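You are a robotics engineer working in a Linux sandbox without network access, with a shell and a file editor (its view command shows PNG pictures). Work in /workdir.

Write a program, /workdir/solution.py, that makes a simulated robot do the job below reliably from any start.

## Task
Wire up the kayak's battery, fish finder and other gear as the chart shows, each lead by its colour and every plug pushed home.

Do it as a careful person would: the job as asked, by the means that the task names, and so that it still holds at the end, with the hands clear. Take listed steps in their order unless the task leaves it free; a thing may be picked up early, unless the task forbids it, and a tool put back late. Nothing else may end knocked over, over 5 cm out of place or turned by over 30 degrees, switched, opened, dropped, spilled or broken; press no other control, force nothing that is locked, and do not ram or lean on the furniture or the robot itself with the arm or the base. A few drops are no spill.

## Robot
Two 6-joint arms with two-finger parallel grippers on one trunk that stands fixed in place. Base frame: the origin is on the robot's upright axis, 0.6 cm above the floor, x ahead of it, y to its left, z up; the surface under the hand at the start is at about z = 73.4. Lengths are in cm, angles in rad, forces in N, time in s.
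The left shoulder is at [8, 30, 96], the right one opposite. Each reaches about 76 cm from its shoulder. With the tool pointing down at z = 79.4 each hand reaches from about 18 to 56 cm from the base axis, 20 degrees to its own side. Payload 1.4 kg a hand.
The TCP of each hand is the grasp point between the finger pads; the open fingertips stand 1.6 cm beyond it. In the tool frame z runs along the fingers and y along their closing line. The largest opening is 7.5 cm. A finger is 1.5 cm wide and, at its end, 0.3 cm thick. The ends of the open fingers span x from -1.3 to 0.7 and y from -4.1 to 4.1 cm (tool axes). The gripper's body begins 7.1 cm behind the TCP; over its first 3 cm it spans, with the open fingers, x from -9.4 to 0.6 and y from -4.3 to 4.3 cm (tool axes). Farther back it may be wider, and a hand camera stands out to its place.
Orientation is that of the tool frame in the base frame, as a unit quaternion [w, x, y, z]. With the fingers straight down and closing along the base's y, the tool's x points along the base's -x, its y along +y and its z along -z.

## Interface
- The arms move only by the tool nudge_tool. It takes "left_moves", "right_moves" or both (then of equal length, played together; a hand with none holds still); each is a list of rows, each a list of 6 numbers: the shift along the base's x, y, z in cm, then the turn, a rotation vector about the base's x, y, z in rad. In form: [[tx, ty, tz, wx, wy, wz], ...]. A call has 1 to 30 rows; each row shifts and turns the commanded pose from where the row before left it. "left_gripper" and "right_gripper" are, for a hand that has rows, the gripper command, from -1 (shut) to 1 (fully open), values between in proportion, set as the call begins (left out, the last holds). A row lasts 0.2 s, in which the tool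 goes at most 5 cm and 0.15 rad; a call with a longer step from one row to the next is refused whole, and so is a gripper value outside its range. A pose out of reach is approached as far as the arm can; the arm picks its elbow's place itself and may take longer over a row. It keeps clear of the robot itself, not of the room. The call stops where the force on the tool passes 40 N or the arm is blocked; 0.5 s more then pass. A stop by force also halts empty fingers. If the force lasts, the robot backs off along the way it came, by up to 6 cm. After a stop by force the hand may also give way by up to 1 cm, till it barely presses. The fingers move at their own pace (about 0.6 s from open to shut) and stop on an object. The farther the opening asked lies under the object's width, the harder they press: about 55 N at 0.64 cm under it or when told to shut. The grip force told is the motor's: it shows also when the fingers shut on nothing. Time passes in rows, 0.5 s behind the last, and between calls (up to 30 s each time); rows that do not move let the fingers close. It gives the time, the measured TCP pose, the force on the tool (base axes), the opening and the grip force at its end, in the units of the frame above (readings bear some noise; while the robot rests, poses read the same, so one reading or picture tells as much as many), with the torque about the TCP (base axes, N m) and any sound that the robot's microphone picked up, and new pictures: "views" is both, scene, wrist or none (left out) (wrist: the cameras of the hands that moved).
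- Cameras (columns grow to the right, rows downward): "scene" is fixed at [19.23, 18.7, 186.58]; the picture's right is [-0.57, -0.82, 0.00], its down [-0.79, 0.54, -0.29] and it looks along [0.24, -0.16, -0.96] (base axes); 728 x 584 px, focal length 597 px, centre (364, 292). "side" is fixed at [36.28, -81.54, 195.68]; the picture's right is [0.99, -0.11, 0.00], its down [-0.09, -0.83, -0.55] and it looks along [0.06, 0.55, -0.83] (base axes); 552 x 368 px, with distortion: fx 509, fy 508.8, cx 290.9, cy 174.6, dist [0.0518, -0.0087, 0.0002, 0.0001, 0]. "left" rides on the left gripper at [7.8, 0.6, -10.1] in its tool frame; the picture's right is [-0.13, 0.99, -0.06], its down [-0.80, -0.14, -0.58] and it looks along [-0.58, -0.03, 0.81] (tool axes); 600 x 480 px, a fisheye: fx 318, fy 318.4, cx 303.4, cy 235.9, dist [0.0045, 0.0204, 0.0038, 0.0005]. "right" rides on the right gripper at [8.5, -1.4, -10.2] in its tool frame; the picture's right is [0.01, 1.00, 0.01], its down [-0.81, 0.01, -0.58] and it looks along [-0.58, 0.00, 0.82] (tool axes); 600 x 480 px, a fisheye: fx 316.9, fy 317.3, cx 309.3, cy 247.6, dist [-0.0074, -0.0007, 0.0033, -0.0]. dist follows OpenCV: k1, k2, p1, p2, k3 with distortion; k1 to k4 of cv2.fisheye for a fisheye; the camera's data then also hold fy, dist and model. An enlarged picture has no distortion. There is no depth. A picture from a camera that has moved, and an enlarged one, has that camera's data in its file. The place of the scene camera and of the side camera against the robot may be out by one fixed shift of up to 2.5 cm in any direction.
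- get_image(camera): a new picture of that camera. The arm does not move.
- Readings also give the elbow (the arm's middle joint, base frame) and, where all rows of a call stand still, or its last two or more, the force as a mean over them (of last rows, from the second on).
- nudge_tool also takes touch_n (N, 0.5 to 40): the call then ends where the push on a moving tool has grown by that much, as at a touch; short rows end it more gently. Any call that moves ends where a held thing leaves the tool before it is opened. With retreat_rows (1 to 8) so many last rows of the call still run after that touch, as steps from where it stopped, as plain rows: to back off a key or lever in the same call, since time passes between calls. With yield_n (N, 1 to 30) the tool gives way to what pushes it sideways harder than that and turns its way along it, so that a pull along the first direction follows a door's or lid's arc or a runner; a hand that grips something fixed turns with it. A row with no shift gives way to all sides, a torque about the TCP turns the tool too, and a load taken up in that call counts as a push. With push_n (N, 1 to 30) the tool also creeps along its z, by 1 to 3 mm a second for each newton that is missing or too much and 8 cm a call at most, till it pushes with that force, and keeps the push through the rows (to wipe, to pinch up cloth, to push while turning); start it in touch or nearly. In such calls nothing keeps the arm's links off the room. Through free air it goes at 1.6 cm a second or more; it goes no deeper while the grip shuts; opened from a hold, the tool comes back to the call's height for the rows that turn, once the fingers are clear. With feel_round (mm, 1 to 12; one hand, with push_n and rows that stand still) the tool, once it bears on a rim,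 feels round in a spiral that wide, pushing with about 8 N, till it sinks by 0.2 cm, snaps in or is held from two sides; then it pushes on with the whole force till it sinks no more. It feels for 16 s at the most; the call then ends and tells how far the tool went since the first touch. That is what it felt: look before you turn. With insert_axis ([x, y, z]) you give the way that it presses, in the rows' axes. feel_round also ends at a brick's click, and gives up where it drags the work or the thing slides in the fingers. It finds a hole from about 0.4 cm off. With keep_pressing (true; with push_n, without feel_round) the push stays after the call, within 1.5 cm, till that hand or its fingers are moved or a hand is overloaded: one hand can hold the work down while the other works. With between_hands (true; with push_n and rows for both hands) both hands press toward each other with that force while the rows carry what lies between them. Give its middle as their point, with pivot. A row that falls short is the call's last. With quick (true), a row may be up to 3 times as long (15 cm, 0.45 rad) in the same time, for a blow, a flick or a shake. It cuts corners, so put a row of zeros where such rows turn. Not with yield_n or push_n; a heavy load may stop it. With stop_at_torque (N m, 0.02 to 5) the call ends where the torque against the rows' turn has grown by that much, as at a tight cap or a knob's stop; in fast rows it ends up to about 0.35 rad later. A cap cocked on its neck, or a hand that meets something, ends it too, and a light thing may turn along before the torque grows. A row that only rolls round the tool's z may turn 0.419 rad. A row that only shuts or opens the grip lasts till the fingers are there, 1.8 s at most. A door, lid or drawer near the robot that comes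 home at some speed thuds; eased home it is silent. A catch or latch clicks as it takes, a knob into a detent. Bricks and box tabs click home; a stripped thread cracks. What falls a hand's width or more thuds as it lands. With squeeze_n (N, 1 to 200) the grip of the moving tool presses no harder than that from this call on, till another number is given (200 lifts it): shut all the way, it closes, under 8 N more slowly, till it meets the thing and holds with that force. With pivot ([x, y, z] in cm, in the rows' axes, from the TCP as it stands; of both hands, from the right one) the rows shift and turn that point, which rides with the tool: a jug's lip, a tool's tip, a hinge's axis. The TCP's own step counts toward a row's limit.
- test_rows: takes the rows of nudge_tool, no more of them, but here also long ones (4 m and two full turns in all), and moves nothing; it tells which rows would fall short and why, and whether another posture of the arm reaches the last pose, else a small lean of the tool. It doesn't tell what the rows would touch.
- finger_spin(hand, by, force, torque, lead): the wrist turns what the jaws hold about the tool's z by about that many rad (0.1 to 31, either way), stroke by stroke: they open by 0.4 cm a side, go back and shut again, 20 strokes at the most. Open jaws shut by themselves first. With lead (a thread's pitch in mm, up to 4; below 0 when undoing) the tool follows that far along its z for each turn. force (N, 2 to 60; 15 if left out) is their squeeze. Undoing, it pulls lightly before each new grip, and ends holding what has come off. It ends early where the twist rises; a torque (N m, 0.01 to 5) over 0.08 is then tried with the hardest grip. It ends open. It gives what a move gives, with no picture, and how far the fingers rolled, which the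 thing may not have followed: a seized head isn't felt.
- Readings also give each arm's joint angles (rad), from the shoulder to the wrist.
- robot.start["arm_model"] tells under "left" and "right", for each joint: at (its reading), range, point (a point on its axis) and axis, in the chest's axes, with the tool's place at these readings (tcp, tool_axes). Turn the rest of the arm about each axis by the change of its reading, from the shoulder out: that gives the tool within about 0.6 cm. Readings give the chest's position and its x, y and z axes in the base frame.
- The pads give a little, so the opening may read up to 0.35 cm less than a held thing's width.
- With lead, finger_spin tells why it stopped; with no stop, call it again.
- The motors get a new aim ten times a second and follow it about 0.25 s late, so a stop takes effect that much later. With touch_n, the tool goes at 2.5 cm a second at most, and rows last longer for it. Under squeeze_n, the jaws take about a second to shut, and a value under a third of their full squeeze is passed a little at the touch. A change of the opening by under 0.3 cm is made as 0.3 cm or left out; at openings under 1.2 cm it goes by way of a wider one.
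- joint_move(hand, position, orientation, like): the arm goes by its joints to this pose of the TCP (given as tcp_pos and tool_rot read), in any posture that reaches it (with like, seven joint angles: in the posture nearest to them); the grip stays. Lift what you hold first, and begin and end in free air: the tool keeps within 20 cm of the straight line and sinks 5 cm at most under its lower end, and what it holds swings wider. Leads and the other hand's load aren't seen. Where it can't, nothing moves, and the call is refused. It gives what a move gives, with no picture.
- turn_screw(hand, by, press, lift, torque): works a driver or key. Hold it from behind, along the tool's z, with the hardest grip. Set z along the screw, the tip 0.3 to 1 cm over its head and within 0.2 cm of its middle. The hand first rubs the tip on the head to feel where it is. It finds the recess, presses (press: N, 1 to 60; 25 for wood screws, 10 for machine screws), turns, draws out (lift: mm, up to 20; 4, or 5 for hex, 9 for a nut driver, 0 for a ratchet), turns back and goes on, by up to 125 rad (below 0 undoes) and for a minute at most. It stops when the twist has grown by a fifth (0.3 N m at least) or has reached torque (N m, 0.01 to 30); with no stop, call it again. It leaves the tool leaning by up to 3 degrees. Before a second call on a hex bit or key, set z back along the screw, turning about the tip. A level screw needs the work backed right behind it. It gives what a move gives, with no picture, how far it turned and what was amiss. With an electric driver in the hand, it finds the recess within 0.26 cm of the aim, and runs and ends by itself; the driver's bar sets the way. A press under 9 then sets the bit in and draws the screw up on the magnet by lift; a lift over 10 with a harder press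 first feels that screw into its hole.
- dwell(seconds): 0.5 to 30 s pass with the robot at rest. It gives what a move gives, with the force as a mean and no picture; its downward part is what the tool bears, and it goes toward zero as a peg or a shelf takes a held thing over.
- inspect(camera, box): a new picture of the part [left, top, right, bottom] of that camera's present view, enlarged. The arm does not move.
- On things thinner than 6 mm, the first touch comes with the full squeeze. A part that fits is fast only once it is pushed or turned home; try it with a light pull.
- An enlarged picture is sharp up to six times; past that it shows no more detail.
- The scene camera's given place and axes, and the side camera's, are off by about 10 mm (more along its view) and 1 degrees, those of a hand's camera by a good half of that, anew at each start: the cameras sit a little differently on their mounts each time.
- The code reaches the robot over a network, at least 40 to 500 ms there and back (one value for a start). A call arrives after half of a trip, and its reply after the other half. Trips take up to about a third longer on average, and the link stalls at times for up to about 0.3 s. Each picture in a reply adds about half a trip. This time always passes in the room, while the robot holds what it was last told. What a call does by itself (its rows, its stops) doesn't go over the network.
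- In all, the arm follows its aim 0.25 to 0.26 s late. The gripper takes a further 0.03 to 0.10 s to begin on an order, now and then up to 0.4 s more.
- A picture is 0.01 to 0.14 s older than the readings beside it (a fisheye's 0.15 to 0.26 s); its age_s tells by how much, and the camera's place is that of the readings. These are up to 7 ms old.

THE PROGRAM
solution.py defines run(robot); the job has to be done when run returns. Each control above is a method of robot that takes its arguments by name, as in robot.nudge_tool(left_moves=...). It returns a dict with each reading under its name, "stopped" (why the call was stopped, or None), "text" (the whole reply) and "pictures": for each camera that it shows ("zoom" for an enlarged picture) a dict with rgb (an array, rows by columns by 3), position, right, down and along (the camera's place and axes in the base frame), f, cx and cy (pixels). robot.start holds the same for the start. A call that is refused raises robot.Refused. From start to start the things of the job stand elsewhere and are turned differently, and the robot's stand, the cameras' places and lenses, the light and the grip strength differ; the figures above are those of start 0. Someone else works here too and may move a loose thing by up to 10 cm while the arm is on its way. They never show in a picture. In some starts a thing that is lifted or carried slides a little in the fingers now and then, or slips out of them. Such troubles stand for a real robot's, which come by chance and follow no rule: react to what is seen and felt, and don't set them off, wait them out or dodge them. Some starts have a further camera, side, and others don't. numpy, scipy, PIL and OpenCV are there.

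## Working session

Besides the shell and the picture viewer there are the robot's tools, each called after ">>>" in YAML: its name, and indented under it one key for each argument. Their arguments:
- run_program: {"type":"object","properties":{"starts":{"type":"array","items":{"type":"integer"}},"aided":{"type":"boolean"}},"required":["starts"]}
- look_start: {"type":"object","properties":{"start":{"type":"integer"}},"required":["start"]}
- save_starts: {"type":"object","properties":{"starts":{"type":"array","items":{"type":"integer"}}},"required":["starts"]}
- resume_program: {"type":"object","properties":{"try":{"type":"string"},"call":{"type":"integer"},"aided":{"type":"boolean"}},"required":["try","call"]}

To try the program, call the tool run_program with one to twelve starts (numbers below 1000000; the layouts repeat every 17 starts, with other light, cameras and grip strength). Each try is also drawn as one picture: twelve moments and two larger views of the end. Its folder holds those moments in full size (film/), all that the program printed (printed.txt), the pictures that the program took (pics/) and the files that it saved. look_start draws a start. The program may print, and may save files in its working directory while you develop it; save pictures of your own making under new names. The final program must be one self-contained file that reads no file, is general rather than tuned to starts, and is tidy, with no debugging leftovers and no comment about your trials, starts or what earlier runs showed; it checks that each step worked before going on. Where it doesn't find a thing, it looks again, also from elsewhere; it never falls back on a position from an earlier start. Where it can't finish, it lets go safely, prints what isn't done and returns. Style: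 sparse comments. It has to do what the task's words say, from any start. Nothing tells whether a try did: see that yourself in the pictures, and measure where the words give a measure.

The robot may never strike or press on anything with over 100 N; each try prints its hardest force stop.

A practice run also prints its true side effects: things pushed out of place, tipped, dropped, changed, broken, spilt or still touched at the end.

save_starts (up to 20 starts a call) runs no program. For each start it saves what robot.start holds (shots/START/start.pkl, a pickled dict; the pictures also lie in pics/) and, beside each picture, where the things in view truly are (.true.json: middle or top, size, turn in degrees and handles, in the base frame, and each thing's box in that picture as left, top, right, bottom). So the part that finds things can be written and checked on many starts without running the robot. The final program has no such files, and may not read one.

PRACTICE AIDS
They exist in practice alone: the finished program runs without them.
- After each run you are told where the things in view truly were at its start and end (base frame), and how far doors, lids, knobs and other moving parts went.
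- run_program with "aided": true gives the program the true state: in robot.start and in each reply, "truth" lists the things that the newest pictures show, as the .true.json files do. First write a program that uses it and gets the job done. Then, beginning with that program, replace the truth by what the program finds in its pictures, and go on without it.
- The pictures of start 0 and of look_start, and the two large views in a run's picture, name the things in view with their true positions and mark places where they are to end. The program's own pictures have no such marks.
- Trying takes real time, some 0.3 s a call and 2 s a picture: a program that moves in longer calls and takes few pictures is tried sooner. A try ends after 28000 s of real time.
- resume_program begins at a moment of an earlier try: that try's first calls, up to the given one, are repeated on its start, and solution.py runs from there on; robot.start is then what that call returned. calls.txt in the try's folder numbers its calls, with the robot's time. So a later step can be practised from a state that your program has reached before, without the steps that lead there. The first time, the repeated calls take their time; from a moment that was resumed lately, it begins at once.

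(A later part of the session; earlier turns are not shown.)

```bash
cd /workdir && cat src/p5*.py src/p6*.py
```

```text
# ---------------------------------------------------------------- the gear and the room round it

PORT_HEIGHT, PORT_PITCH = 4.0, 4.71

# Each device, left to right, with its ports and its bulk. A box is given from the middle of the ports:
# half its width, its front and back, its bottom and top over the bench.
DEVICES = {
    'transducer': (['SONAR'], [(2.1, 0, 4.5, 0, 6.6), (3.5, 0, 4.5, 0, 0.6), (1.5, 1.3, 13, 0, 10.5)]),
    'fish finder': (['SONAR', 'POWER'], [(5.8, 0, 6, 0, 6.6), (7.2, 0, 6, 0, 0.6), (6.2, 0.6, 7, 6, 15.5)]),
    'battery': (['FINDER', 'LIGHT', 'PUMP', 'SOLAR'],
                [(10.8, 0, 13, 0, 12), (11.1, -0.35, 13.4, 12, 14), (6, 5, 8, 14, 17.6)]),
    'solar panel': (['SOLAR'],
                    [(2.1, 0, 4.5, 0, 6.6), (3.5, 0, 4.5, 0, 0.6), (4.8, 0, 4, 6.6, 11), (4.8, 2, 10, 11, 19)]),
    'livewell pump': (['PUMP'], [(2.5, 0, 7.5, 0, 11), (3.9, 0, 5, 0, 0.6), (2, 0.6, 4.5, 11, 14.5)]),
    'stern light': (['LIGHT'], [(2.1, 0, 4.5, 0, 6.6), (3.5, 0, 4.5, 0, 0.6), (1.7, 0.5, 4, 6, 28)]),
}


class Port:
    def __init__(self, device, word, centre, inward):
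        self.device, self.word, self.centre, self.inward = device, word, centre, inward
        self.colour = None  # of the plug that is home in it
        self.misses = 0

    def __str__(self):
        return f'{self.device} {self.word}'


def inward_of(centres):
    along = np.linalg.svd((centres - centres.mean(0)) * [1, 1, 0])[2][0]
    return np.cross(along * np.sign(along[1]), UP)


def across_and_into(ports, points):
    offsets = points - np.mean([port.centre for port in ports], 0)
    x, y, _ = ports[0].inward
    return np.abs(offsets @ [y, -x, 0]), offsets @ [x, y, 0]


def port_row(rings):
    """The ten ports from left to right: the battery's four, evenly spaced, between six on one line."""
    rings = np.reshape(sorted(rings, key=lambda ring: -ring[1]), (-1, 3))
    if len(rings) >= 10:
        rings = rings[np.abs(rings[:, 2] - np.median(rings[:, 2])) < 1]
    for row in map(np.array, itertools.combinations(rings[:16], 10)):
        fixed, steps = row[[0, 1, 2, 7, 8, 9]], np.diff(row[3:7], axis=0)
        if (np.ptp(fixed @ inward_of(fixed)) < 1.2 and norm(steps - steps.mean(0)).max() < 0.6
                and abs(norm(steps).mean() / PORT_PITCH - 1) < 0.2 and norm(np.diff(row, axis=0)).min() > 3):
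            return row
    return None


class Board:
    """The devices on the bench."""

    def __init__(self, row):
        fixed = row[[0, 1, 2, 7, 8, 9]]
        self.middle, self.inward = fixed.mean(0), inward_of(fixed)
        self.scale = norm(row[3] - row[6]) / 3 / PORT_PITCH
        self.level = np.polyfit(row[:, 1], row[:, 2] - PORT_HEIGHT * self.scale, 1)
        names = [(device, word) for device, (words, _) in DEVICES.items() for word in words]
        self.ports = {name: Port(*name, centre, inward_of(row[3:7]) if name[0] == 'battery' else self.inward)
                      for name, centre in zip(names, row)}

    def ports_of(self, device):
        return [port for port in self.ports.values() if port.device == device]

    def height(self, points):
        return points[..., 2] - np.polyval(self.level, points[..., 1])

    def at_height(self, point, height):
        return point + UP * (height - self.height(point))

    def front(self, points):
        """How far points lie in front of the fixed devices."""
        return (self.middle - points) @ self.inward

    def beyond(self, points):
        """How far points lie outside the safe part of the bench."""
        last = self.ports['stern light', 'LIGHT'].centre
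        return np.maximum(self.front(points) - 19, (points - last) @ np.cross(self.inward, UP) - 12).clip(0)

    def behind(self, points):
        """Whether points on the bench lie under a device, or where one may hide them."""
        hidden = False
        for device, (_, boxes) in DEVICES.items():
            aside, depth = across_and_into(self.ports_of(device), points)
            hidden |= (depth > -0.3) & (aside < boxes[1][0] * self.scale + 0.3 + 0.4 * depth)
        return hidden

    def grid(self, height):
        return level_grid(self.at_height(self.middle * [1, 0, 1] - [9, 0, 0], height), (27, 68), 0.125)

    def seated_plug(self, port, colour, gap=0.0):
        return Plug(colour, port.centre - port.inward * (PLUG_FACE * self.scale + gap), port.inward, self.scale)

    def clearance(self, points):
        """Each point's distance from the devices and from the plugs in them."""
        bulks = [(self.ports_of(device), boxes) for device, (_, boxes) in DEVICES.items()]
        bulks += [([port], [(0.75, -4.5, 0, 3.2, 4.8)]) for port in self.ports.values() if port.colour]
        nearest, heights = np.inf, self.height(points)
        for ports, boxes in bulks:
            aside, depth = across_and_into(ports, points)
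            for half, front, back, bottom, top in np.array(boxes) * self.scale:
                beyond = np.array([aside - half, np.maximum(front - depth, depth - back),
                                   np.maximum(bottom - heights, heights - top)])
                nearest = np.minimum(nearest, np.sqrt(np.sum(beyond.clip(0) ** 2, 0)) + beyond.max(0).clip(None, 0))
        return nearest

    def follow_battery(self, views):
        """Finds the battery's ports anew if it has been moved, and tells whether it has."""
        ports = self.ports_of('battery')
        centres = np.array([port.centre for port in ports])
        middle, cell = centres.mean(0), 0.2
        grid = level_grid(middle, (18, 22), cell)
        marks = np.max([ring_marks(view, grid, ports[0].inward, RING_RADIUS * self.scale) for view in views], 0)
        shifts = level_grid(np.zeros(3), (13, 13), cell)
        turns = [turn(UP * angle) for angle in np.linspace(-0.6, 0.6, 61)]
        scores = np.zeros((len(turns),) + shifts.shape[:2])
        for score, turned in zip(scores, turns):
            for centre in middle + (centres - middle) @ turned.T:
                cells = (centre + shifts - grid[0, 0])[..., 1::-1] / cell
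                score += cv2.remap(marks, cells.astype(np.float32), None, cv2.INTER_LINEAR) / 4
        if scores.max() < max(0.3, 1.12 * scores[27:34, norm(shifts) < 0.9].max()):
            return False
        k, i, j = np.unravel_index(scores.argmax(), scores.shape)
        for port in ports:
            port.centre, port.inward = middle + shifts[i, j] + turns[k] @ (port.centre - middle), turns[k] @ port.inward
        return True


class End:
    """A lead's loose end: its plug (of score 0 if it is only guessed) and the cable's course from there."""

    def __init__(self, plug, cable):
        self.plug, self.cable, self.colour = plug, cable, plug.colour

    def stretch(self, k):
        return Stretch(self.colour, self.cable[k], self.cable[k - 2] - self.cable[k + 2], self.plug.scale)


class Scene:
    """What views from above show of the leads."""

    def __init__(self, board, views):
        self.board, self.views = board, views
        self.clutter = Clutter(views, board.grid(0.3))
        self.free = ~board.behind(self.clutter.grid) & (board.front(self.clutter.grid) > -14)
        self.clutter.strength['white'] *= self.free

    def loose_ends(self, colour):
        board, clutter, grid = self.board, self.clutter, self.board.grid(0.7 * self.board.scale)
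        seated = [board.seated_plug(port, colour) for port in board.ports.values() if port.colour == colour]
        plugs = [plug for view in self.views for plug in spot_plugs(view, colour, grid, self.free, board.scale)
                 if all(norm(np.cross(other.at(-0.5) - view.origin, unit(plug.centre - view.origin))) > 2
                        for other in seated)]
        ends = []
        for plug in sorted(plugs, key=lambda plug: -plug.score):
            if len(ends + seated) < 2 and all(norm(plug.centre - end.plug.centre) > 4.5 for end in ends):
                cable = clutter.trace(colour, plug.at(PLUG_TAIL) - UP * 0.45, -plug.axis)
                if len(cable) > 14 and (plug.score > 0.65 or len(clutter.trace(colour, plug.at(1), plug.axis)) < 9):
                    ends.append(End(plug, cable))
        if len(ends + seated) == 1:
            cable = ends[0].cable if ends else self.cable_from(seated[0])
            if len(cable) > 20:
                ends.append(End(Plug(colour, cable[-2] + UP * 0.45, cable[-2] - cable[-7], board.scale), cable[-5::-1]))
        return ends

    def cable_from(self, plug):
        level = self.clutter.grid[0, 0, 2]
        return max((self.clutter.trace(plug.colour, view.on_level(view.project(plug.at(along)), level), -plug.axis)
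                    for view in self.views for along in (-2.5, -4)), key=len)

    def shows_seated(self, port):
        """Whether a port's plug is seen in it; None if no view shows the place."""
        plug = self.board.seated_plug(port, port.colour)
        views = [view for view in self.views if view.shows(plug.at(np.linspace(-2, 1.3, 5)), 5).all()
                 and abs(view.origin[1] - plug.centre[1]) < 32]
        fits = [fit_plug([view], plug, UP, [0.3, 0.3, 0.05, 0.03, 0.03], [0.2]) for view in views]
        return max(fit.score for fit in fits) if fits else None


# ---------------------------------------------------------------- the room that an arm needs

OPENING = 2.3
FINGERTIPS = finger_points(OPENING)[:, :4].reshape(-1, 3)


def hand_points(opening):
    """Points on the outside of the fingers and of the gripper's body, in the tool frame."""
    fingers = finger_points(opening)
    backs = np.linspace(fingers[:, 16], fingers[:, 20], 9)
    body = itertools.product(np.linspace(-9.4, 0.6, 5), np.linspace(-4.3, 4.3, 5), (-7.1, -9))
    motor = [(-4.4 + 3 * np.cos(t), 3 * np.sin(t), z) for t in np.arange(8) * np.pi / 4 for z in (-12, -15, -18, -21)]
    return np.array([*fingers.reshape(-1, 3), *backs.reshape(-1, 3), *body, *motor])


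HAND = hand_points(OPENING)


def arm_clearance(board, arm, joints, held=None):
    """The least room between an arm or what it holds and the gear, the bench or the robot's shoulders."""
    pose, pivots, spins = arm.chain(joints + arm.bend(joints))
    camera = place(pose, np.linspace(arm.camera[:3, 3], [0, 0, -14], 4)[:3])
    parts = [(place(pose, HAND), 0), (camera, 1.3),
             (place(pose, [-4.4, 0, -16.6]) + np.outer([0, 4, 7], spins[4]), 3.6),
             (np.linspace(pivots[3], pivots[2], 9), 4.8)]
    if held:
        parts.append((held.moved(pose).at(np.array([-1.5, 0, 1.5])), held.radius))
    points = np.concatenate([part for part, _ in parts])
    radii = np.concatenate([np.full(len(part), radius) for part, radius in parts])
    shoulders = np.max([points[:, 0] - 14, points[:, 2] - 92, 82 - points[:, 2], np.abs(points[:, 1]) - 42], 0)
    return min(np.min(np.minimum(board.clearance(points), shoulders) - radii), board.height(camera[0]) - 1.5)


# ---------------------------------------------------------------- planning

PAD = np.array([0.05, 0, 1.17])  # where a plug lies between the fingertips, in the tool frame
LIFT = 5.5


class Grasp:
    """A way to take a plug or a cable: how far along it, with what lean and roll, and whether from its front."""

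    def __init__(self, arm, along, lean, roll=0, reverse=False):
        self.arm, self.along, self.lean, self.roll, self.reverse = arm, along, lean, roll, reverse

    def pose(self, plug):
        yaw = yaw_of(plug.axis) + 180 * self.reverse
        lean = self.lean + min(0, rise_of(plug.axis)) * (self.lean > 40)
        axes = turn(heading(yaw) * np.radians(self.roll)) @ tool_pose(0, yaw, lean)[:3, :3]
        pose = frame(plug.at(self.along) - axes @ PAD, axes)
        lowest = min(plug.centre[2], plug.at(self.along)[2]) - 0.62 * plug.scale
        rise = turn(heading(yaw) * np.radians(self.roll)) @ UP
        return shifted(pose, rise / rise[2] * (lowest - place(pose, FINGERTIPS)[:, 2].min()))

    def held(self, plug):
        return plug.moved(np.linalg.inv(self.pose(plug)))


def pose_holding(held, plug, roll=0, tilt=0):
    """The tool's pose that puts a held plug in another's place, rolled about its axis and tilted about its tip."""
    def axes(axis, side):
        side = unit(side - axis * (side @ axis))
        return np.c_[axis, side, np.cross(axis, side)]

    side = turn(plug.axis * np.radians(roll)) @ np.cross(UP, plug.axis)
    turned = turn(-side * np.radians(tilt)) @ axes(plug.axis, side) @ axes(held.axis, np.array([0, 1.0, 0])).T
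    return frame(plug.at(PLUG_TIP) - turned @ held.at(PLUG_TIP), turned)


def crowding(clutter, plug, along):
    """The cost of other leads lying on a plug or cable, or where the fingers come down beside it."""
    side = unit(np.cross(UP, plug.axis))
    swept = plug.at(along + np.linspace(-0.5, 0.5, 3))[:, None] + np.linspace(-1.4, 1.4, 9)[:, None] * side
    nose = plug.at(np.linspace(0, 2.2, 5) * plug.radius / Plug.radius)
    beside, ahead = (clutter.room(points, plug.colour).min() for points in (swept, nose))
    return 80 * max(0, 0.4 - beside) + 40 * max(0, 0.4 - ahead)


class Planner:
    """Chooses poses and paths that the arms can reach without touching anything."""

    def __init__(self, board, arms):
        self.board, self.arms = board, arms

    def cost(self, arm, poses, least=0.25):
        """How cramped a run of poses is for an arm; infinite if it cannot take them."""
        joints, cost = None, 0
        for pose in poses:
            joints = arm.joints_for(pose, joints)
            room = -1 if joints is None else arm_clearance(self.board, arm, joints)
            if room < least:
                return np.inf
            slack = min(np.min(joints - arm.limits[0]), np.min(arm.limits[1] - joints), joints[2] - 0.45)
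            cost = max(cost, 4 * max(0, 1 - room) + 12 * max(0, 0.25 - slack) + abs(joints[5]) + abs(joints[0]))
        return cost

    def taking(self, grasp, plug):
        pose = grasp.pose(plug)
        return self.cost(grasp.arm, [shifted(pose, UP * rise) for rise in (0, 2, 4, LIFT)]) + abs(grasp.roll) / 4

    def plugging(self, arm, held, port):
        """The cost of plugging in a held plug, and the hand's best roll and tilt for it."""
        best = np.inf, 0, 0
        for extra, roll, tilt in sorted((abs(roll) / 6 + tilt * 0.9, roll, tilt)
                                        for roll in (0, -15, 15) for tilt in (0, 2, 4, 6, 9)):
            if extra + 1.5 < best[0]:
                seats = [self.board.seated_plug(port, held.colour, gap) for gap in (0, 4)]
                cost = self.cost(arm, [pose_holding(held, seat, roll, tilt) for seat in seats], least=0.1)
                best = min(best, (cost + extra, roll, tilt))
        return best

    def direct(self, plug, port, arms):
        """The cost of taking a plug and plugging it in with the same grip, and the best grasp for that."""
        best = np.inf, None
        for arm in arms:
            grasps = [Grasp(arm, -0.6, lean, roll) for lean in (48, 45, 42) for roll in (0, -12, 12)]
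            costs = [self.taking(grasp, plug) + (48 - grasp.lean) / 3 for grasp in grasps]
            if min(costs) < best[0]:
                grasp = grasps[np.argmin(costs)]
                cost = min(costs) + self.plugging(arm, grasp.held(plug), port)[0]
                best = (cost, grasp) if cost < best[0] else best
        return best

    def any_grasp(self, piece):
        """The cost of taking a plug or cable only to move it, and the best grasp for that."""
        best = np.inf, None
        for roll, reverse, lean, arm in itertools.product((0, -11, 11, -20, 20), (False, True), (15, 0, 35), self.arms):
            grasp = Grasp(arm, 0, lean, roll, reverse)
            if abs(roll) / 4 + 2 < best[0]:
                cost = self.taking(grasp, piece) + abs(lean - 15) / 20
                best = (cost, grasp) if cost < best[0] else best
        return best

    def moves(self, end, k, piece, clutter):
        """Ways to move a lead by a piece at its cable's k-th point: (cost, motion, the plug after it), best first."""
        board, plug = self.board, end.plug
        length, way, twist = (values.reshape(-1, 1) for values in np.meshgrid(
            [5, 8, 12, 17, 23], np.radians(np.arange(0, 360, 20)), np.radians(np.arange(-90, 91, 22.5))))
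        shifts = length * np.c_[np.cos(way), np.sin(way), 0 * way]

        def carried(point, part=1.0):
            offset = (point - piece.centre) * [1, 1, 0]
            return point + shifts * part + offset * (np.cos(twist * part) - 1) + np.cross(UP, offset) * np.sin(twist * part)

        centres = carried(plug.centre)
        axes, cost = carried(plug.at(1)) - centres, 0.15 * length[:, 0] + np.abs(twist[:, 0])
        if k > 8:  # from afar a plug can only be dragged
            leader, centres = end.cable[k - 6], plug.centre
            for part in np.linspace(0.1, 1, 10):
                axes = unit((centres - carried(leader, part)) * [1, 1, 0])
                centres = carried(leader, part) + axes * norm(plug.centre - leader)
            cost += 40 * (unit(shifts) @ unit(plug.centre - piece.centre) + 0.2).clip(0)
        far = min(k + 32, len(end.cable) - 1)
        old, new = piece.centre - end.cable[far], piece.centre + shifts - end.cable[far]
        swing = np.arctan2(np.cross(old, new)[:, 2], new @ old)
        cost += 3 * np.abs(twist[:, 0] - swing) + 0.4 * (norm(old) - norm(new) - 4).clip(0)
        leash = max(norm(piece.centre - end.cable[-1]), 0.85 * TRACE_STEP * (len(end.cable) - k))
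        cost += 20 * (norm(piece.centre + shifts - end.cable[-1]) - leash).clip(0)
        room = np.min([clutter.room(centres + axes * along, end.colour) for along in (-2, 0, 2)], 0)
        cost += 4 * (3.5 - room).clip(0) + 4 * (2 - clutter.room(piece.centre + shifts, end.colour)).clip(0)
        cost += sum(1.5 * (clutter.room(piece.centre + shifts * part, end.colour) < 1.3) for part in (0.3, 0.5, 0.7))
        cost += 2.5 * (8 - board.clearance(centres)).clip(0) + 3 * board.beyond(centres - 2 * board.inward)
        cost += 3 * board.beyond(piece.centre + shifts) + 20 * (-unit(axes) @ board.inward).clip(0)
        for i in np.argsort(cost)[:14]:
            turned = turn(UP * twist[i])
            yield (cost[i], frame(piece.centre + shifts[i] - turned @ piece.centre, turned),
                   Plug(end.colour, board.at_height(centres[i], 0.75), axes[i] * [1, 1, 0], plug.scale))

    def shift(self, end, ports, clutter, setbacks):
        """The best way to bring a plug where it can be taken for a port: (grasp, piece to take, motion)."""
        holds = [(k, end.stretch(k)) for k in (2, 5, 8, 12, 16, 20, 25, 30, 36) if k < len(end.cable) - 12]
        best = np.inf, None
        for k, piece in [(-3, end.plug)] * bool(end.plug.score) + holds:
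            base = (0.35 * k + crowding(clutter, piece, 0) + 12 * setbacks(piece)
                    + 8 * max(0, self.board.beyond(piece.centre) - 4) * (k > 0))
            cost, grasp = self.any_grasp(piece) if base + 5 < best[0] else (np.inf, None)
            for extra, motion, plug in self.moves(end, k, piece, clutter) if grasp else []:
                extra += base + cost
                if extra < best[0]:
                    extra += 0.3 * self.taking(grasp, piece.moved(motion))
                if extra + 2 < best[0]:
                    extra += 0.4 * min(35, *(self.direct(plug, port, self.arms)[0] for port in ports))
                    best = (extra, (grasp, piece, motion)) if extra < best[0] else best
        if not best[1]:
            raise Trouble(f'the {end.colour} lead cannot be moved')
        return best[1]

    def route(self, arm, goal, held=None):
        """A joint path to a pose: straight if that is clear, else by way of poses farther from the gear."""
        end = arm.joints_for(goal)
        if end is None:
            raise Trouble('a pose is out of reach')
        start = arm.pose
        wanted = min(1.5, *(arm_clearance(self.board, arm, joints, held) - 0.15 for joints in (arm.joints, end)))
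        lowest = min(place(pose, HAND)[:, 2].min() for pose in (start, goal)) - 1
        detours = [(0, 0), (0, 3), (0, 7), (2, 11)] if held else [(0, 0), (4, 0), (4, 4), (10, 0), (10, 6), (18, 4), (2, 9)]
        for legs in sorted(itertools.product(detours, repeat=2), key=np.sum):
            stops = [shifted(pose, UP * up - self.board.inward * back)
                     for pose, (up, back) in zip((start, goal), legs) if up or back]
            path = [arm.joints]
            for stop in stops + [goal]:
                joints = arm.joints_for(stop)
                if joints is None:
                    break
                leg = straight_path(arm, path[-1], stop, 2.5) or joint_path(arm, path[-1], joints)
                if any(arm_clearance(self.board, arm, joints, held) < wanted
                       or place(arm.pose_at(joints), HAND)[:, 2].min() < lowest for joints in leg):
                    break
                path += leg
            else:
                return path[1:]
        raise Trouble('there is no clear way')

    def overhead(self, arm, point):
        """A pose from which an arm's camera looks down on a point."""
        bearing = yaw_of(point - arm.points[0])
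        for lean, height, swing in itertools.product((0, -12, 12, 25, 40), (9, 13, 17), (0, -40, 40, -80, 80)):
            ahead = heading(bearing + swing) * (2 - height * np.tan(np.radians(lean)))
            pose = tool_pose(point + ahead + UP * height, bearing + swing, lean)
            if self.cost(arm, [pose], least=1.5) < np.inf:
                return pose
        raise Trouble('a lead cannot be looked at')

    def lookout(self, arm, aside):
        """A pose high over the bench's front, from which the camera sees from the bench's edge to the ports."""
        along = np.cross(UP, self.board.inward)
        ports = self.board.middle + along * (aside * arm.side - self.board.middle[1]) / along[1]
        edge = self.board.at_height(ports - [28, 0, 0], 0)
        for lean in range(30, -1, -2):
            pose = tool_pose([np.clip(ports[0] - 26, 23, 32), aside * arm.side, ports[2] + 21], 0, lean)
            local = place(np.linalg.inv(pose @ arm.camera), edge)
            if abs(local[1]) < 0.9 * local[2]:
                break
        return pose
```

```bash
cd /workdir && cat src/p7*.py src/dev_base.py src/d1.py mont.py fits.py
```

```text
# ---------------------------------------------------------------- the job

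CHART = {
    'red': (('battery', 'FINDER'), ('fish finder', 'POWER')),
    'white': (('battery', 'LIGHT'), ('stern light', 'LIGHT')),
    'blue': (('battery', 'PUMP'), ('livewell pump', 'PUMP')),
    'green': (('battery', 'SOLAR'), ('solar panel', 'SOLAR')),
    'yellow': (('fish finder', 'SONAR'), ('transducer', 'SONAR')),
}
LATENESS = {'red': 0, 'yellow': 0, 'green': 0, 'blue': 2, 'white': 5}  # leads that span others' ports go last

# Poses for the first look round, left hand then right: x, outwards, z, yaw outwards, lean.
SURVEY = [((31, 30, 93, 0, 15),) * 2, ((31, 34, 90, 40, 35),) * 2, ((32, 44, 88, -35, 40),) * 2,
          ((33, 22, 85, 0, 45),) * 2, ((33, 45, 97, 10, 10), (32, 2, 86, -10, 42)),
          ((35, 40, 99, -50, 50), (33, 5, 97, -35, 20)), ((33, 25, 100, 0, 40),) * 2,
          ((33, 5, 97, -35, 20), (35, 40, 99, -50, 50)), ((32, 2, 86, -10, 42), (33, 45, 97, 10, 10))]


class Job:
    def __init__(self, robot):
        self.rig = Rig(robot)
        self.board = self.planner = None
        self.setbacks = []

    # ---- looking

    def views_from(self, paths, **options):
        self.rig.glide(paths, **options)
        return [self.rig.look(arm) for arm in paths]

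    def survey(self):
        rig = self.rig
        views = [View(rig.robot.start['pictures'][arm.name], arm) for arm in rig.arms]
        for stop in SURVEY:
            views += self.views_from({
                arm: straight_path(arm, arm.joints, tool_pose([x, y * arm.side, z], yaw * arm.side, lean)) or [arm.joints]
                for arm, (x, y, z, yaw, lean) in zip(rig.arms, stop)})
        calibrate(rig.arms, views)
        row = port_row(find_rings(views))
        if row is None:
            raise Trouble('the ten ports were not found')
        self.board = Board(row)
        self.planner = Planner(self.board, rig.arms)

    def look_out(self, aside):
        goals = {arm: self.planner.lookout(arm, aside) for arm in self.rig.arms}
        for arm, goal in goals.items():
            if arm.pose[1, 3] * arm.side < 12:
                self.rig.glide({arm: self.planner.route(arm, goal)})
        views = self.views_from({arm: self.planner.route(arm, goal) for arm, goal in goals.items()})
        self.board.follow_battery(views)
        return Scene(self.board, views)

    def examine(self, arm, piece):
        """Looks down on a plug or cable from close by. Gives the view, the piece as it shows, and what lies round it."""
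        self.travel(arm, self.planner.overhead(arm, piece.centre), opening=OPENING)
        view = self.rig.zoom(arm, piece.centre, 6)
        clutter = Clutter([view], level_grid(piece.centre, (6, 6), 0.06))
        if isinstance(piece, Stretch):
            seen = clutter.fit_stretch(piece)
        else:
            seen = fit_plug([view], piece, UP, [0.5, 0.5, 0.25, 0.15, 0.12], [0.3, 0.15, 0.07])
            seen.score *= body_colour(view, seen) == piece.colour
        if seen.score < 0.55:
            self.setbacks.append(('look', piece))
            raise Trouble(f'the {piece.colour} lead is not where it was seen')
        return view, seen, clutter

    def gauge(self, arm, held, port, leeway):
        """One close picture of the held plug and the port. Gives it and the port's ring."""
        self.check_grip(arm, held)
        centre = place(arm.pose, held.centre)
        view = self.rig.zoom(arm, (centre + port.centre) / 2, 2.2 + norm(np.cross(centre - port.centre, port.inward)) / 2)
        return view, sight_ring(view, port.centre, port.inward, RING_RADIUS * self.board.scale, leeway)

    # ---- moving

    def travel(self, arm, goal, held=None, **options):
        other = self.rig.other(arm)
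        if min(place(goal, HAND)[:, 1] * arm.side) < 4 and other.pose[1, 3] * other.side < 36:
            aside = tool_pose([24, 44 * other.side, self.board.middle[2] + 21], 40 * other.side, 10)
            self.rig.glide({other: self.planner.route(other, aside)})
        self.rig.glide({arm: self.planner.route(arm, goal, held)}, **options)

    def take(self, grasp, view, piece):
        """Picks a plug or a cable up. Gives it in the tool frame."""
        rig, arm = self.rig, grasp.arm
        self.travel(arm, shifted(grasp.pose(piece), UP * LIFT))
        if not isinstance(piece, Stretch):
            views = [view, rig.zoom(arm, piece.centre, 4)]
            piece = fit_plug(views, piece, UP, [0.15, 0.15, 0.3, 0.05, 0.1], [0.2, 0.1, 0.06])
            if piece.score < 0.35:
                raise Trouble(f'the {piece.colour} plug has moved')
        pose = grasp.pose(piece)
        for rise in (1.8, 0.8, 0, 0):
            rig.line(arm, shifted(pose, UP * rise), pace=0.8)
            miss = place(arm.pose, PAD) - place(pose, PAD)
            if miss[2] > rise + 0.5 or abs(miss @ piece.axis) < 0.15 and miss[2] < 0.12:
                break
        if miss[2] > (0.7 if isinstance(piece, Stretch) else 0.3):
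            raise Trouble(f'the fingers do not get down beside the {piece.colour} lead')
        rig.grip(arm, 0)
        held = piece.moved(np.linalg.inv(arm.pose))
        held.centre[1], held.axis = 0, unit(held.axis * [1, 0, 1])
        self.check_grip(arm, held)
        rig.line(arm, shifted(pose, UP * LIFT), pace=1.2)
        self.check_grip(arm, held)
        return held

    def check_grip(self, arm, held):
        width = 2 * held.radius * held.scale
        if not max(0.08, width - 0.45) < arm.opening < width + 0.05:
            raise Trouble(f'the fingers do not hold the {held.colour} lead as they should')

    def lay_down(self, arm):
        """Lowers the hand to the bench, lets go and rises."""
        rig, pose = self.rig, arm.pose
        camera = self.board.height(place(pose, arm.camera[:3, 3])) - 1.8
        drop = min(camera, self.board.height(place(pose, FINGERTIPS)).min() - 0.15)
        if drop > 0.4:
            rig.line(arm, shifted(pose, -UP * drop), pace=1)
        rig.grip(arm, OPENING)
        rig.line(arm, shifted(pose, UP * (LIFT - drop)), pace=1.2)

    def line_up(self, arm, held, port, side):
        """Holds a plug beside its port and measures both. Gives the plug in the tool frame."""
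        board, right = self.board, np.cross(port.inward, UP)
        _, *angles = self.planner.plugging(arm, held, port)
        before = pose_holding(held, board.seated_plug(port, held.colour, 3.9), *angles)
        for aside in (1.4, 3, -3):
            self.travel(arm, shifted(before, (right * aside * side + UP * 2.3) * board.scale), held)
            if port.device == 'battery' and board.follow_battery([self.rig.look(arm)]):
                raise Trouble('the battery has moved')
            view, ring = self.gauge(arm, held, port, 0.8)
            if aside == 1.4:
                pose = arm.pose_at(view.joints)
                guess = held.moved(pose)
                held = fit_plug([view], guess, np.cross(guess.axis, pose[:3, 1]), [0.2, 0.07, 0.18, 0.03, 0.09],
                                [0.2, 0.1, 0.05]).moved(np.linalg.inv(pose))
            if ring and ring[2] > 0.5:
                port.centre = ring[0]
                return held
        raise Trouble(f'the port {port} is not seen')

    def plug_in(self, arm, held, port, side):
        rig, board, right = self.rig, self.board, np.cross(port.inward, UP)
        for k, (across, up) in enumerate([(0, 0), (0, 0), (0, 0.25), (0, -0.25), (0.25, 0), (-0.25, 0)]):
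            held = self.line_up(arm, held, port, side)
            cost, *angles = self.planner.plugging(arm, held, port)
            if cost == np.inf:
                raise Trouble(f'the {held.colour} plug sits badly in the fingers')
            seat = board.seated_plug(port, held.colour, (PLUG_TIP - PLUG_FACE) * board.scale)
            touching = shifted(pose_holding(held, seat, *angles), right * across + UP * up)
            for gap in (2.4, 1.2, 0.5, 0):
                rig.line(arm, shifted(touching, -port.inward * gap), pace=0.3 + gap / 3)
                if gap == 1.2:
                    self.gauge(arm, held, port, 0.35)
                if norm(place(arm.pose, held.centre) - place(touching, held.centre) + port.inward * gap) > 0.65:
                    break
            else:
                if self.push_home(arm, held, port, touching, bold=k % 2):
                    port.colour = held.colour
                    rig.grip(arm, OPENING)
                    rig.line(arm, shifted(arm.pose, UP * 3 - port.inward * 1.5), pace=0.8)
                    return
            rig.line(arm, shifted(touching, -port.inward * 2), pace=0.6)
        raise Trouble(f'the {held.colour} plug does not go into {port}')

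    def push_home(self, arm, held, port, touching, bold):
        """Pushes straight along the port, harder and harder, until the plug snaps in."""
        rig, tip = self.rig, held.at(PLUG_TIP)
        lag = arm.aim - arm.joints
        depths, snapped, last = [], False, 0

        def press(forces):
            depth = (place(arm.pose, tip) - place(touching, tip)) @ port.inward
            joints = arm.joints_for(shifted(touching, port.inward * depth), arm.joints, margin=-0.1)
            give = port.inward @ arm.jacobian(joints, place(arm.chain(joints)[0], tip))[:3] / 100 / JOINT_STIFFNESS
            return rig.follow({arm: [joints + lag + give * force for force in forces]})

        for force in (3, 9, 13, 16, 19, 22):
            reply = press([(last + force) / 2] + [force] * 3)
            last = force
            miss = place(arm.pose, tip) - place(touching, tip)
            depths.append(miss @ port.inward)
            snapped = 'snap' in reply['text']
            on_face = force == 9 and depths[1] - depths[0] < 0.2 and depths[1] < 0.45
            skidded = norm(miss - port.inward * depths[-1]) > 0.45 + 0.025 * force
            if snapped or reply['stopped'] or skidded or on_face and not bold:
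                break
        snapped |= 'snap' in press([last * part * (not reply['stopped']) for part in (0.6, 0.3, 0)])['text']
        rig.follow({arm: [arm.joints + arm.droop]})
        return snapped

    def let_go(self):
        """Lays down what a hand holds, clear of the gear, and raises the hands off the bench."""
        for arm in self.rig.arms:
            if arm.opening < OPENING - 0.25:
                pose = arm.pose
                if self.board.height(pose[:3, 3]) > 3:
                    back = max(0, 9 - self.board.clearance(self.board.at_height(pose[:3, 3], 1)))
                    self.rig.line(arm, shifted(pose, -self.board.inward * back), pace=1.5)
                self.lay_down(arm)
            elif self.board.height(arm.pose[:3, 3]) < 5:
                self.rig.line(arm, shifted(arm.pose, UP * 4))

    # ---- the steps

    def connect(self, end, port, arm, patience):
        """Takes a plug and plugs it in."""
        view, plug, clutter = self.examine(arm, end.plug)
        grasp = self.planner.direct(plug, port, [arm])[1]
        if not grasp or crowding(clutter, plug, grasp.along) > patience:
            raise Trouble(f'the {end.colour} plug cannot be taken as it lies')
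        held = self.take(grasp, view, plug)
        port.misses += 1
        self.plug_in(arm, held, port, np.sign((end.cable[-1] - port.centre) @ np.cross(port.inward, UP)))
        port.misses = 0

    def shift(self, end, port, clutter):
        """Moves a lead so that its plug lies better."""
        grasp, piece, motion = self.planner.shift(end, [port], clutter, lambda piece: self.tried('hold', piece))
        self.setbacks.append(('hold', piece))
        view, piece, clutter = self.examine(grasp.arm, piece)
        if crowding(clutter, piece, 0) > 16 * self.tried('shift', end.plug) or self.planner.taking(grasp, piece) == np.inf:
            raise Trouble(f'the {end.colour} lead cannot be taken there')
        held = self.take(grasp, view, piece)
        self.travel(grasp.arm, motion @ grasp.arm.pose, held)
        self.lay_down(grasp.arm)

    # ---- the whole

    def open_ports(self, colour):
        return [self.board.ports[name] for name in CHART[colour] if not self.board.ports[name].colour]

    def tried(self, step, piece):
        """How often a step was tried on a piece where it lies now."""
        return sum(step == other_step and piece.colour == other.colour and norm(piece.centre - other.centre) < 1.6
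                   for other_step, other in self.setbacks)

    def rank(self, end, port, ends, clutter):
        """How late a plug should go into a port, so that no lead gets buried or pushed off the bench."""
        board = self.board
        loose = [other.colour for other in ends if other.colour != end.colour]
        course = np.linspace(end.cable[:-1], end.cable[1:], 5)
        rank = (LATENESS[end.colour] + 0.3 * board.front(end.cable).mean() - 4 * board.beyond(end.plug.centre)
                + 5 * clutter.at(clutter.mask(loose).astype(float), course).max() + 8 * port.misses)
        ports = self.open_ports(end.colour)
        if len(ports) == 1:
            return rank - 10
        far, onward = end.cable[-1], unit(end.cable[-1] - end.cable[-8])
        crossed = (far - end.plug.centre) @ unit(port.centre - ports[port is ports[0]].centre)
        slack = max(0, 0.85 * TRACE_STEP * len(end.cable) - norm(far - port.centre))
        risk = board.beyond(far + (onward - 0.3 * board.inward) * slack)
        return rank + max(0, crossed) + 0.25 * slack + 2 * risk

    def next_step(self, scene):
        ends = [end for colour in CHART if self.open_ports(colour) for end in scene.loose_ends(colour)]
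        choices = [(self.rank(end, port, ends, scene.clutter), end, port)
                   for end in ends for port in self.open_ports(end.colour)]
        best = np.inf, None, None, None
        for rank, end, port in sorted(choices, key=lambda choice: choice[0]):
            cost = rank + 22 + 7 * self.tried('shift', end.plug)
            best = (cost, end, port, None) if cost < best[0] else best
            cost = rank + crowding(scene.clutter, end.plug, -0.6) + 18 * self.tried('connect', end.plug)
            if end.plug.score and cost + 1 < best[0]:
                effort, grasp = self.planner.direct(end.plug, port, self.rig.arms)
                best = (cost + 0.5 * effort, end, port, grasp) if cost + 0.5 * effort < best[0] else best
        _, end, port, grasp = best
        if not end:
            raise Trouble('no loose plug is seen')
        self.setbacks.append(('connect' if grasp else 'shift', end.plug))
        if grasp:
            self.connect(end, port, grasp.arm, 17 * (1 + self.tried('shift', end.plug)))
        else:
            self.shift(end, port, scene.clutter)

    def wire(self):
        for aside in itertools.islice(itertools.cycle((22, 18, 26)), 24):
            try:
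                scene = self.look_out(aside)
                print('seated', [scene.shows_seated(port) for port in self.board.ports.values() if port.colour])
                if all(port.colour for port in self.board.ports.values()):
                    return
                self.next_step(scene)
            except Trouble as trouble:
                print('TROUBLE', trouble)
                self.let_go()


import pickle, sys, types, time, os, glob
np.set_printoptions(precision=2,suppress=True,linewidth=200,legacy='1.25')
_m=types.ModuleType('sol');sys.modules['sol']=_m
for _k,_v in list(globals().items()):
    if isinstance(_v,type) and _v.__module__ in ('<run_path>','__main__','builtins') and _k[0]!='_':
        _v.__module__='sol';setattr(_m,_k,_v)
class Spy:
    def __init__(s,robot,start=None):
        s._r=robot; s.start=start or robot.start; s.n=0; s.loud=False
    def __getattr__(s,k):
        f=getattr(s._r,k)
        if k=='Refused' or not callable(f): return f
        def g(**kw):
            r=f(**kw); s.n+=1
            if s.loud and k not in('inspect','get_image'):
                hs=[h for h in('left','right') if h+'_moves' in kw]
                rest=[l for l in r['text'].split('\n') if not l.startswith(('left_','right_','chest','clock','left joints','right joints'))]
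                print('#',s.n,k[:5],{a:(round(b,2) if isinstance(b,float) else b) for a,b in kw.items() if 'moves' not in a and 'axis' not in a},*[(h[0],len(kw[h+'_moves']),r.get(h+'_force'),r.get(h+'_grip_width'),r.get(h+'_grip_force')) for h in hs],' | '.join(rest)[:400])
            return r
        return g
def save_state(rig,name='S.pkl',**more):
    pickle.dump(dict(start=rig.robot.start,arms=rig.arms,**more),open(name,'wb'))
def resume(robot,path):
    D=pickle.load(open('/workdir/runs/'+path,'rb'))
    rig=Rig(Spy(robot,pickle.load(open('/workdir/runs/'+path.split('/')[0]+'/start.pkl','rb'))))
    for a,b in zip(rig.arms,D['arms']):
        a.errors=b.errors;a.droop=getattr(b,'droop',np.zeros(6))
        a.joints=b.joints;a.aim=b.aim;a.slack=b.slack;a.opening=b.opening
    return rig,D
def png(v,name): cv2.imwrite(name+'.png',v.rgb[...,::-1])
def draw_plug(v,face,d,k=1.0,im=None,col=(255,0,255)):
    im=v.rgb[...,::-1].copy() if im is None else im
    u=unit(np.cross(d,UP+1e-4));w=np.cross(d,u);a=np.linspace(0,2*np.pi,40)
    for s,r in [(-3.63,.3),(-2.7,.43),(-2.3,.75),(-.1,.75),(.88,.1)]:
        p=v.project(face+k*(s*d+r*(np.cos(a)[:,None]*u+np.sin(a)[:,None]*w)))
        cv2.polylines(im,[np.int32(np.clip(p,-1e4,1e4)*16)],False,col,1,cv2.LINE_AA,4)
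    return im
View.__getstate__=lambda s:{k:v for k,v in s.__dict__.items() if k!='blurred'}
def _ss(s,d):
    if 'jpg' in d: d['rgb']=cv2.imdecode(d.pop('jpg'),1);d['fingers']=cv2.imdecode(d.pop('fpng'),0)
    s.__dict__.update(d);s.blurred={};s.__dict__.setdefault('fingers',np.zeros(s.rgb.shape[:2],np.uint8))
View.__setstate__=_ss
COL=['red','white','blue','green','yellow']
import traceback
def fmt(x):
    if isinstance(x,End): return fmt(x.plug)+' n%d'%len(x.cable)
    if isinstance(x,Plug): return '%s%s y%.0f r%.0f s%.2f'%(x.colour[0]+'~'*isinstance(x,Stretch),np.round(x.centre,1 if x.centre[2]>20 else 2),yaw_of(x.axis),rise_of(x.axis),x.score)
    if isinstance(x,Grasp): return 'G(%s l%d r%d%s)'%(x.arm.name[0],x.lean,x.roll,' rev'*x.reverse)
    if isinstance(x,Arm): return x.name[0].upper()
    if isinstance(x,(list,tuple)): return '('+' '.join(fmt(y) for y in x[:5])+')'
    if isinstance(x,np.ndarray): return 'turn%.0f'%yaw_of(x[:3,0]) if x.shape==(4,4) else str(x) if x.size<7 else ''
    if isinstance(x,float): return '%.2f'%x
    if isinstance(x,(View,Clutter,Job,Board,Planner,Rig,Scene)) or callable(x): return ''
    return str(x)
SPY=[None]
def trace(cls,name,args=True):
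    f=getattr(cls,name)
    def g(*a,**k):
        n=SPY[0].n;A=[fmt(x) for x in a if fmt(x) and args]
        try: r=f(*a,**k)
        except Trouble as e:
            print('[%d]'%n,name,*A,'!!');raise
        print('[%d]'%n,name,*A,'->',fmt(r),fmt(r[1].moved(r[2])) if cls is Planner else 'w%.2f'%a[1].arm.opening if name=='take' else '');return r
    setattr(cls,name,g)
def keep(kind,*x):
    with open('L.pkl','ab') as f: pickle.dump((kind,SPY[0].n)+x,f)
def _gs(s):
    d={k:v for k,v in s.__dict__.items() if k not in('blurred','rgb','fingers')}
    d['jpg']=cv2.imencode('.jpg',s.rgb,[cv2.IMWRITE_JPEG_QUALITY,97,cv2.IMWRITE_JPEG_SAMPLING_FACTOR,cv2.IMWRITE_JPEG_SAMPLING_FACTOR_444])[1];d['fpng']=cv2.imencode('.png',s.fingers)[1];return d
View.__getstate__=_gs
def hook(job):
    SPY[0]=job.rig.robot
    for n in ('examine','take','line_up'): trace(Job,n)
    trace(Planner,'shift')
    le=Scene.loose_ends
    def g(s,c):
        r=le(s,c);print('   ends',fmt(r));return r
    Scene.loose_ends=g
    ga=Job.gauge
    def g(s,arm,held,port,lee):
        v,r=ga(s,arm,held,port,lee);keep('ring',v,port,r);print('   ring',r and '%s r%.2f sh%.2f'%((r[0]-port.centre)[1:],r[1]/s.board.scale,r[2]),end=' ');return v,r
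    Job.gauge=g
    fb=Board.follow_battery
    def g(s,v):
        c=[p.centre for p in s.ports_of('battery')];r=fb(s,v)
        if r: print('BATTERY MOVED',[p.centre-x for p,x in zip(s.ports_of('battery'),c)][::3])
        return r
    Board.follow_battery=g
    fp=fit_plug
    def fit(view,plug,up,spread,reaches):
        r=fp(view,plug,up,spread,reaches)
        if len(reaches)>1: keep('fit',view,plug,up,spread,reaches,r)
        return r
    globals()['fit_plug']=fit
    fs=Clutter.fit_stretch
    fo=Rig.follow;ph=Job.push_home;cur=[]
    def push(s,arm,held,port,T,**k):
        cur[:]=[arm,held.at(PLUG_TIP),port,T];e=place(arm.pose,cur[1])-place(T,cur[1]);print('push tilt%.0f roll%.0f'%(rise_of(held.moved(T).axis),rise_of(T[:3,1])),np.array([e@port.inward,e@np.cross(UP,port.inward),e[2]]),end=' ')
        try: r=ph(s,arm,held,port,T,**k);print('HOME' if r else 'MISS');return r
        finally: cur.clear()
    def follow(s,paths,*a,**k):
        r=fo(s,paths,*a,**k)
        x=[l for l in r['text'].split('\n') if not l.startswith(('left_','right_','left j','right j','chest','clock','stops so','hardest')) and l.strip() and 'age_s' not in l]
        if cur:
            arm,tip,port,T=cur;e=place(arm.pose,tip)-place(T,tip)
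            print('%.0fN:%.2f,%.2f,%.2f'%(-arm.force@port.inward,e@port.inward,e@np.cross(UP,port.inward),e[2]),*x,end=' ')
        elif x: print('  #',SPY[0].n,' | '.join(x)[:300],[(a.force,a.opening) for a in paths])
        elif any(norm(a.force)>9 for a in paths): print('  #',SPY[0].n,'force',[a.force for a in paths])
        return r
    Rig.follow=follow;Job.push_home=push
    lo=Job.look_out
    st={k:v for k,v in job.rig.robot.start.items() if k!='pictures'};st['pictures']={k:v for k,v in job.rig.robot.start['pictures'].items() if k in('left','right')}
    pickle.dump(st,open('start.pkl','wb'))
    def look(s,*a,**k):
        pickle.dump(dict(arms=s.rig.arms,job={k:v for k,v in s.__dict__.items() if k!='rig'}),open('S%d.pkl'%SPY[0].n,'wb'))
        print('[%d] LOOK cpu%.0f'%(SPY[0].n,time.process_time()));r=lo(s,*a,**k);keep('look',r.views,s.board);return r
    Job.look_out=look
def run(robot):
    t0=time.time()
    if RESUME:
        rig,D=resume(robot,RESUME);rig.robot.n=int(RESUME.split('/S')[1][:-4])
        job=Job.__new__(Job);job.__dict__.update(D['job']);job.rig=rig;job.planner.arms=rig.arms
    else: job=Job(Spy(robot))
    hook(job)
    try:
        if not RESUME: job.survey();print('scale',job.board.scale)
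        job.wire()
    except Exception: traceback.print_exc(file=sys.stdout)
    print('DONE',sum(bool(p.colour) for p in job.board.ports.values()),'cpu',time.process_time(),'real',time.time()-t0)
    print(' '*3000)
RESUME=None
import sys,cv2,numpy as np
def mont(ims,cols,out,size=None):
    ims=[cv2.imread(i) if isinstance(i,str) else i for i in ims]
    if size: ims=[cv2.resize(i,size,interpolation=cv2.INTER_AREA if size[0]<i.shape[1] else cv2.INTER_CUBIC) for i in ims]
    h=max(i.shape[0] for i in ims);w=max(i.shape[1] for i in ims)
    rows=(len(ims)+cols-1)//cols
    M=np.zeros((rows*h,cols*w,3),np.uint8)
    for k,i in enumerate(ims):
        if i.ndim==2: i=np.dstack([i]*3)
        M[k//cols*h:k//cols*h+i.shape[0],k%cols*w:k%cols*w+i.shape[1]]=i
    cv2.imwrite(out,M)
if __name__=='__main__':
    mont(sys.argv[3:],int(sys.argv[2]),sys.argv[1])
exec(open('lib.py').read())
def tile(v,p,g=None,tag='',S=300):
    im=v.rgb[...,::-1].copy()
    im=draw_plug(v,p.at(1.35),p.axis,p.scale,im)
    x,y=v.project(p.centre);w=int(min(600,v.pixels_per_cm(p.centre)*(3.2 if abs(p.axis@unit(p.centre-v.origin))>.92 else 7)))
    im=cv2.resize(cv2.getRectSubPix(im,(w,w),(float(np.clip(x,0,599)),float(np.clip(y,0,599)))),(S,S),interpolation=cv2.INTER_AREA)[::-1,::-1].copy()
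    cv2.putText(im,tag+' %.2f'%p.score,(2,14),0,.5,(0,255,0));return im
if __name__=='__main__':
    D=pickle.load(open(glob.glob('runs/%s/L.pkl'%sys.argv[1])[0],'rb'))
    sel=eval('lambda n,p,sp:'+sys.argv[2])
    mont([tile(v,r,p,str(n)) for n,v,p,up,sp,re,r in D['fits'] if sel(n,r,sp)][:24],6,'tmp/a.jpg')
```

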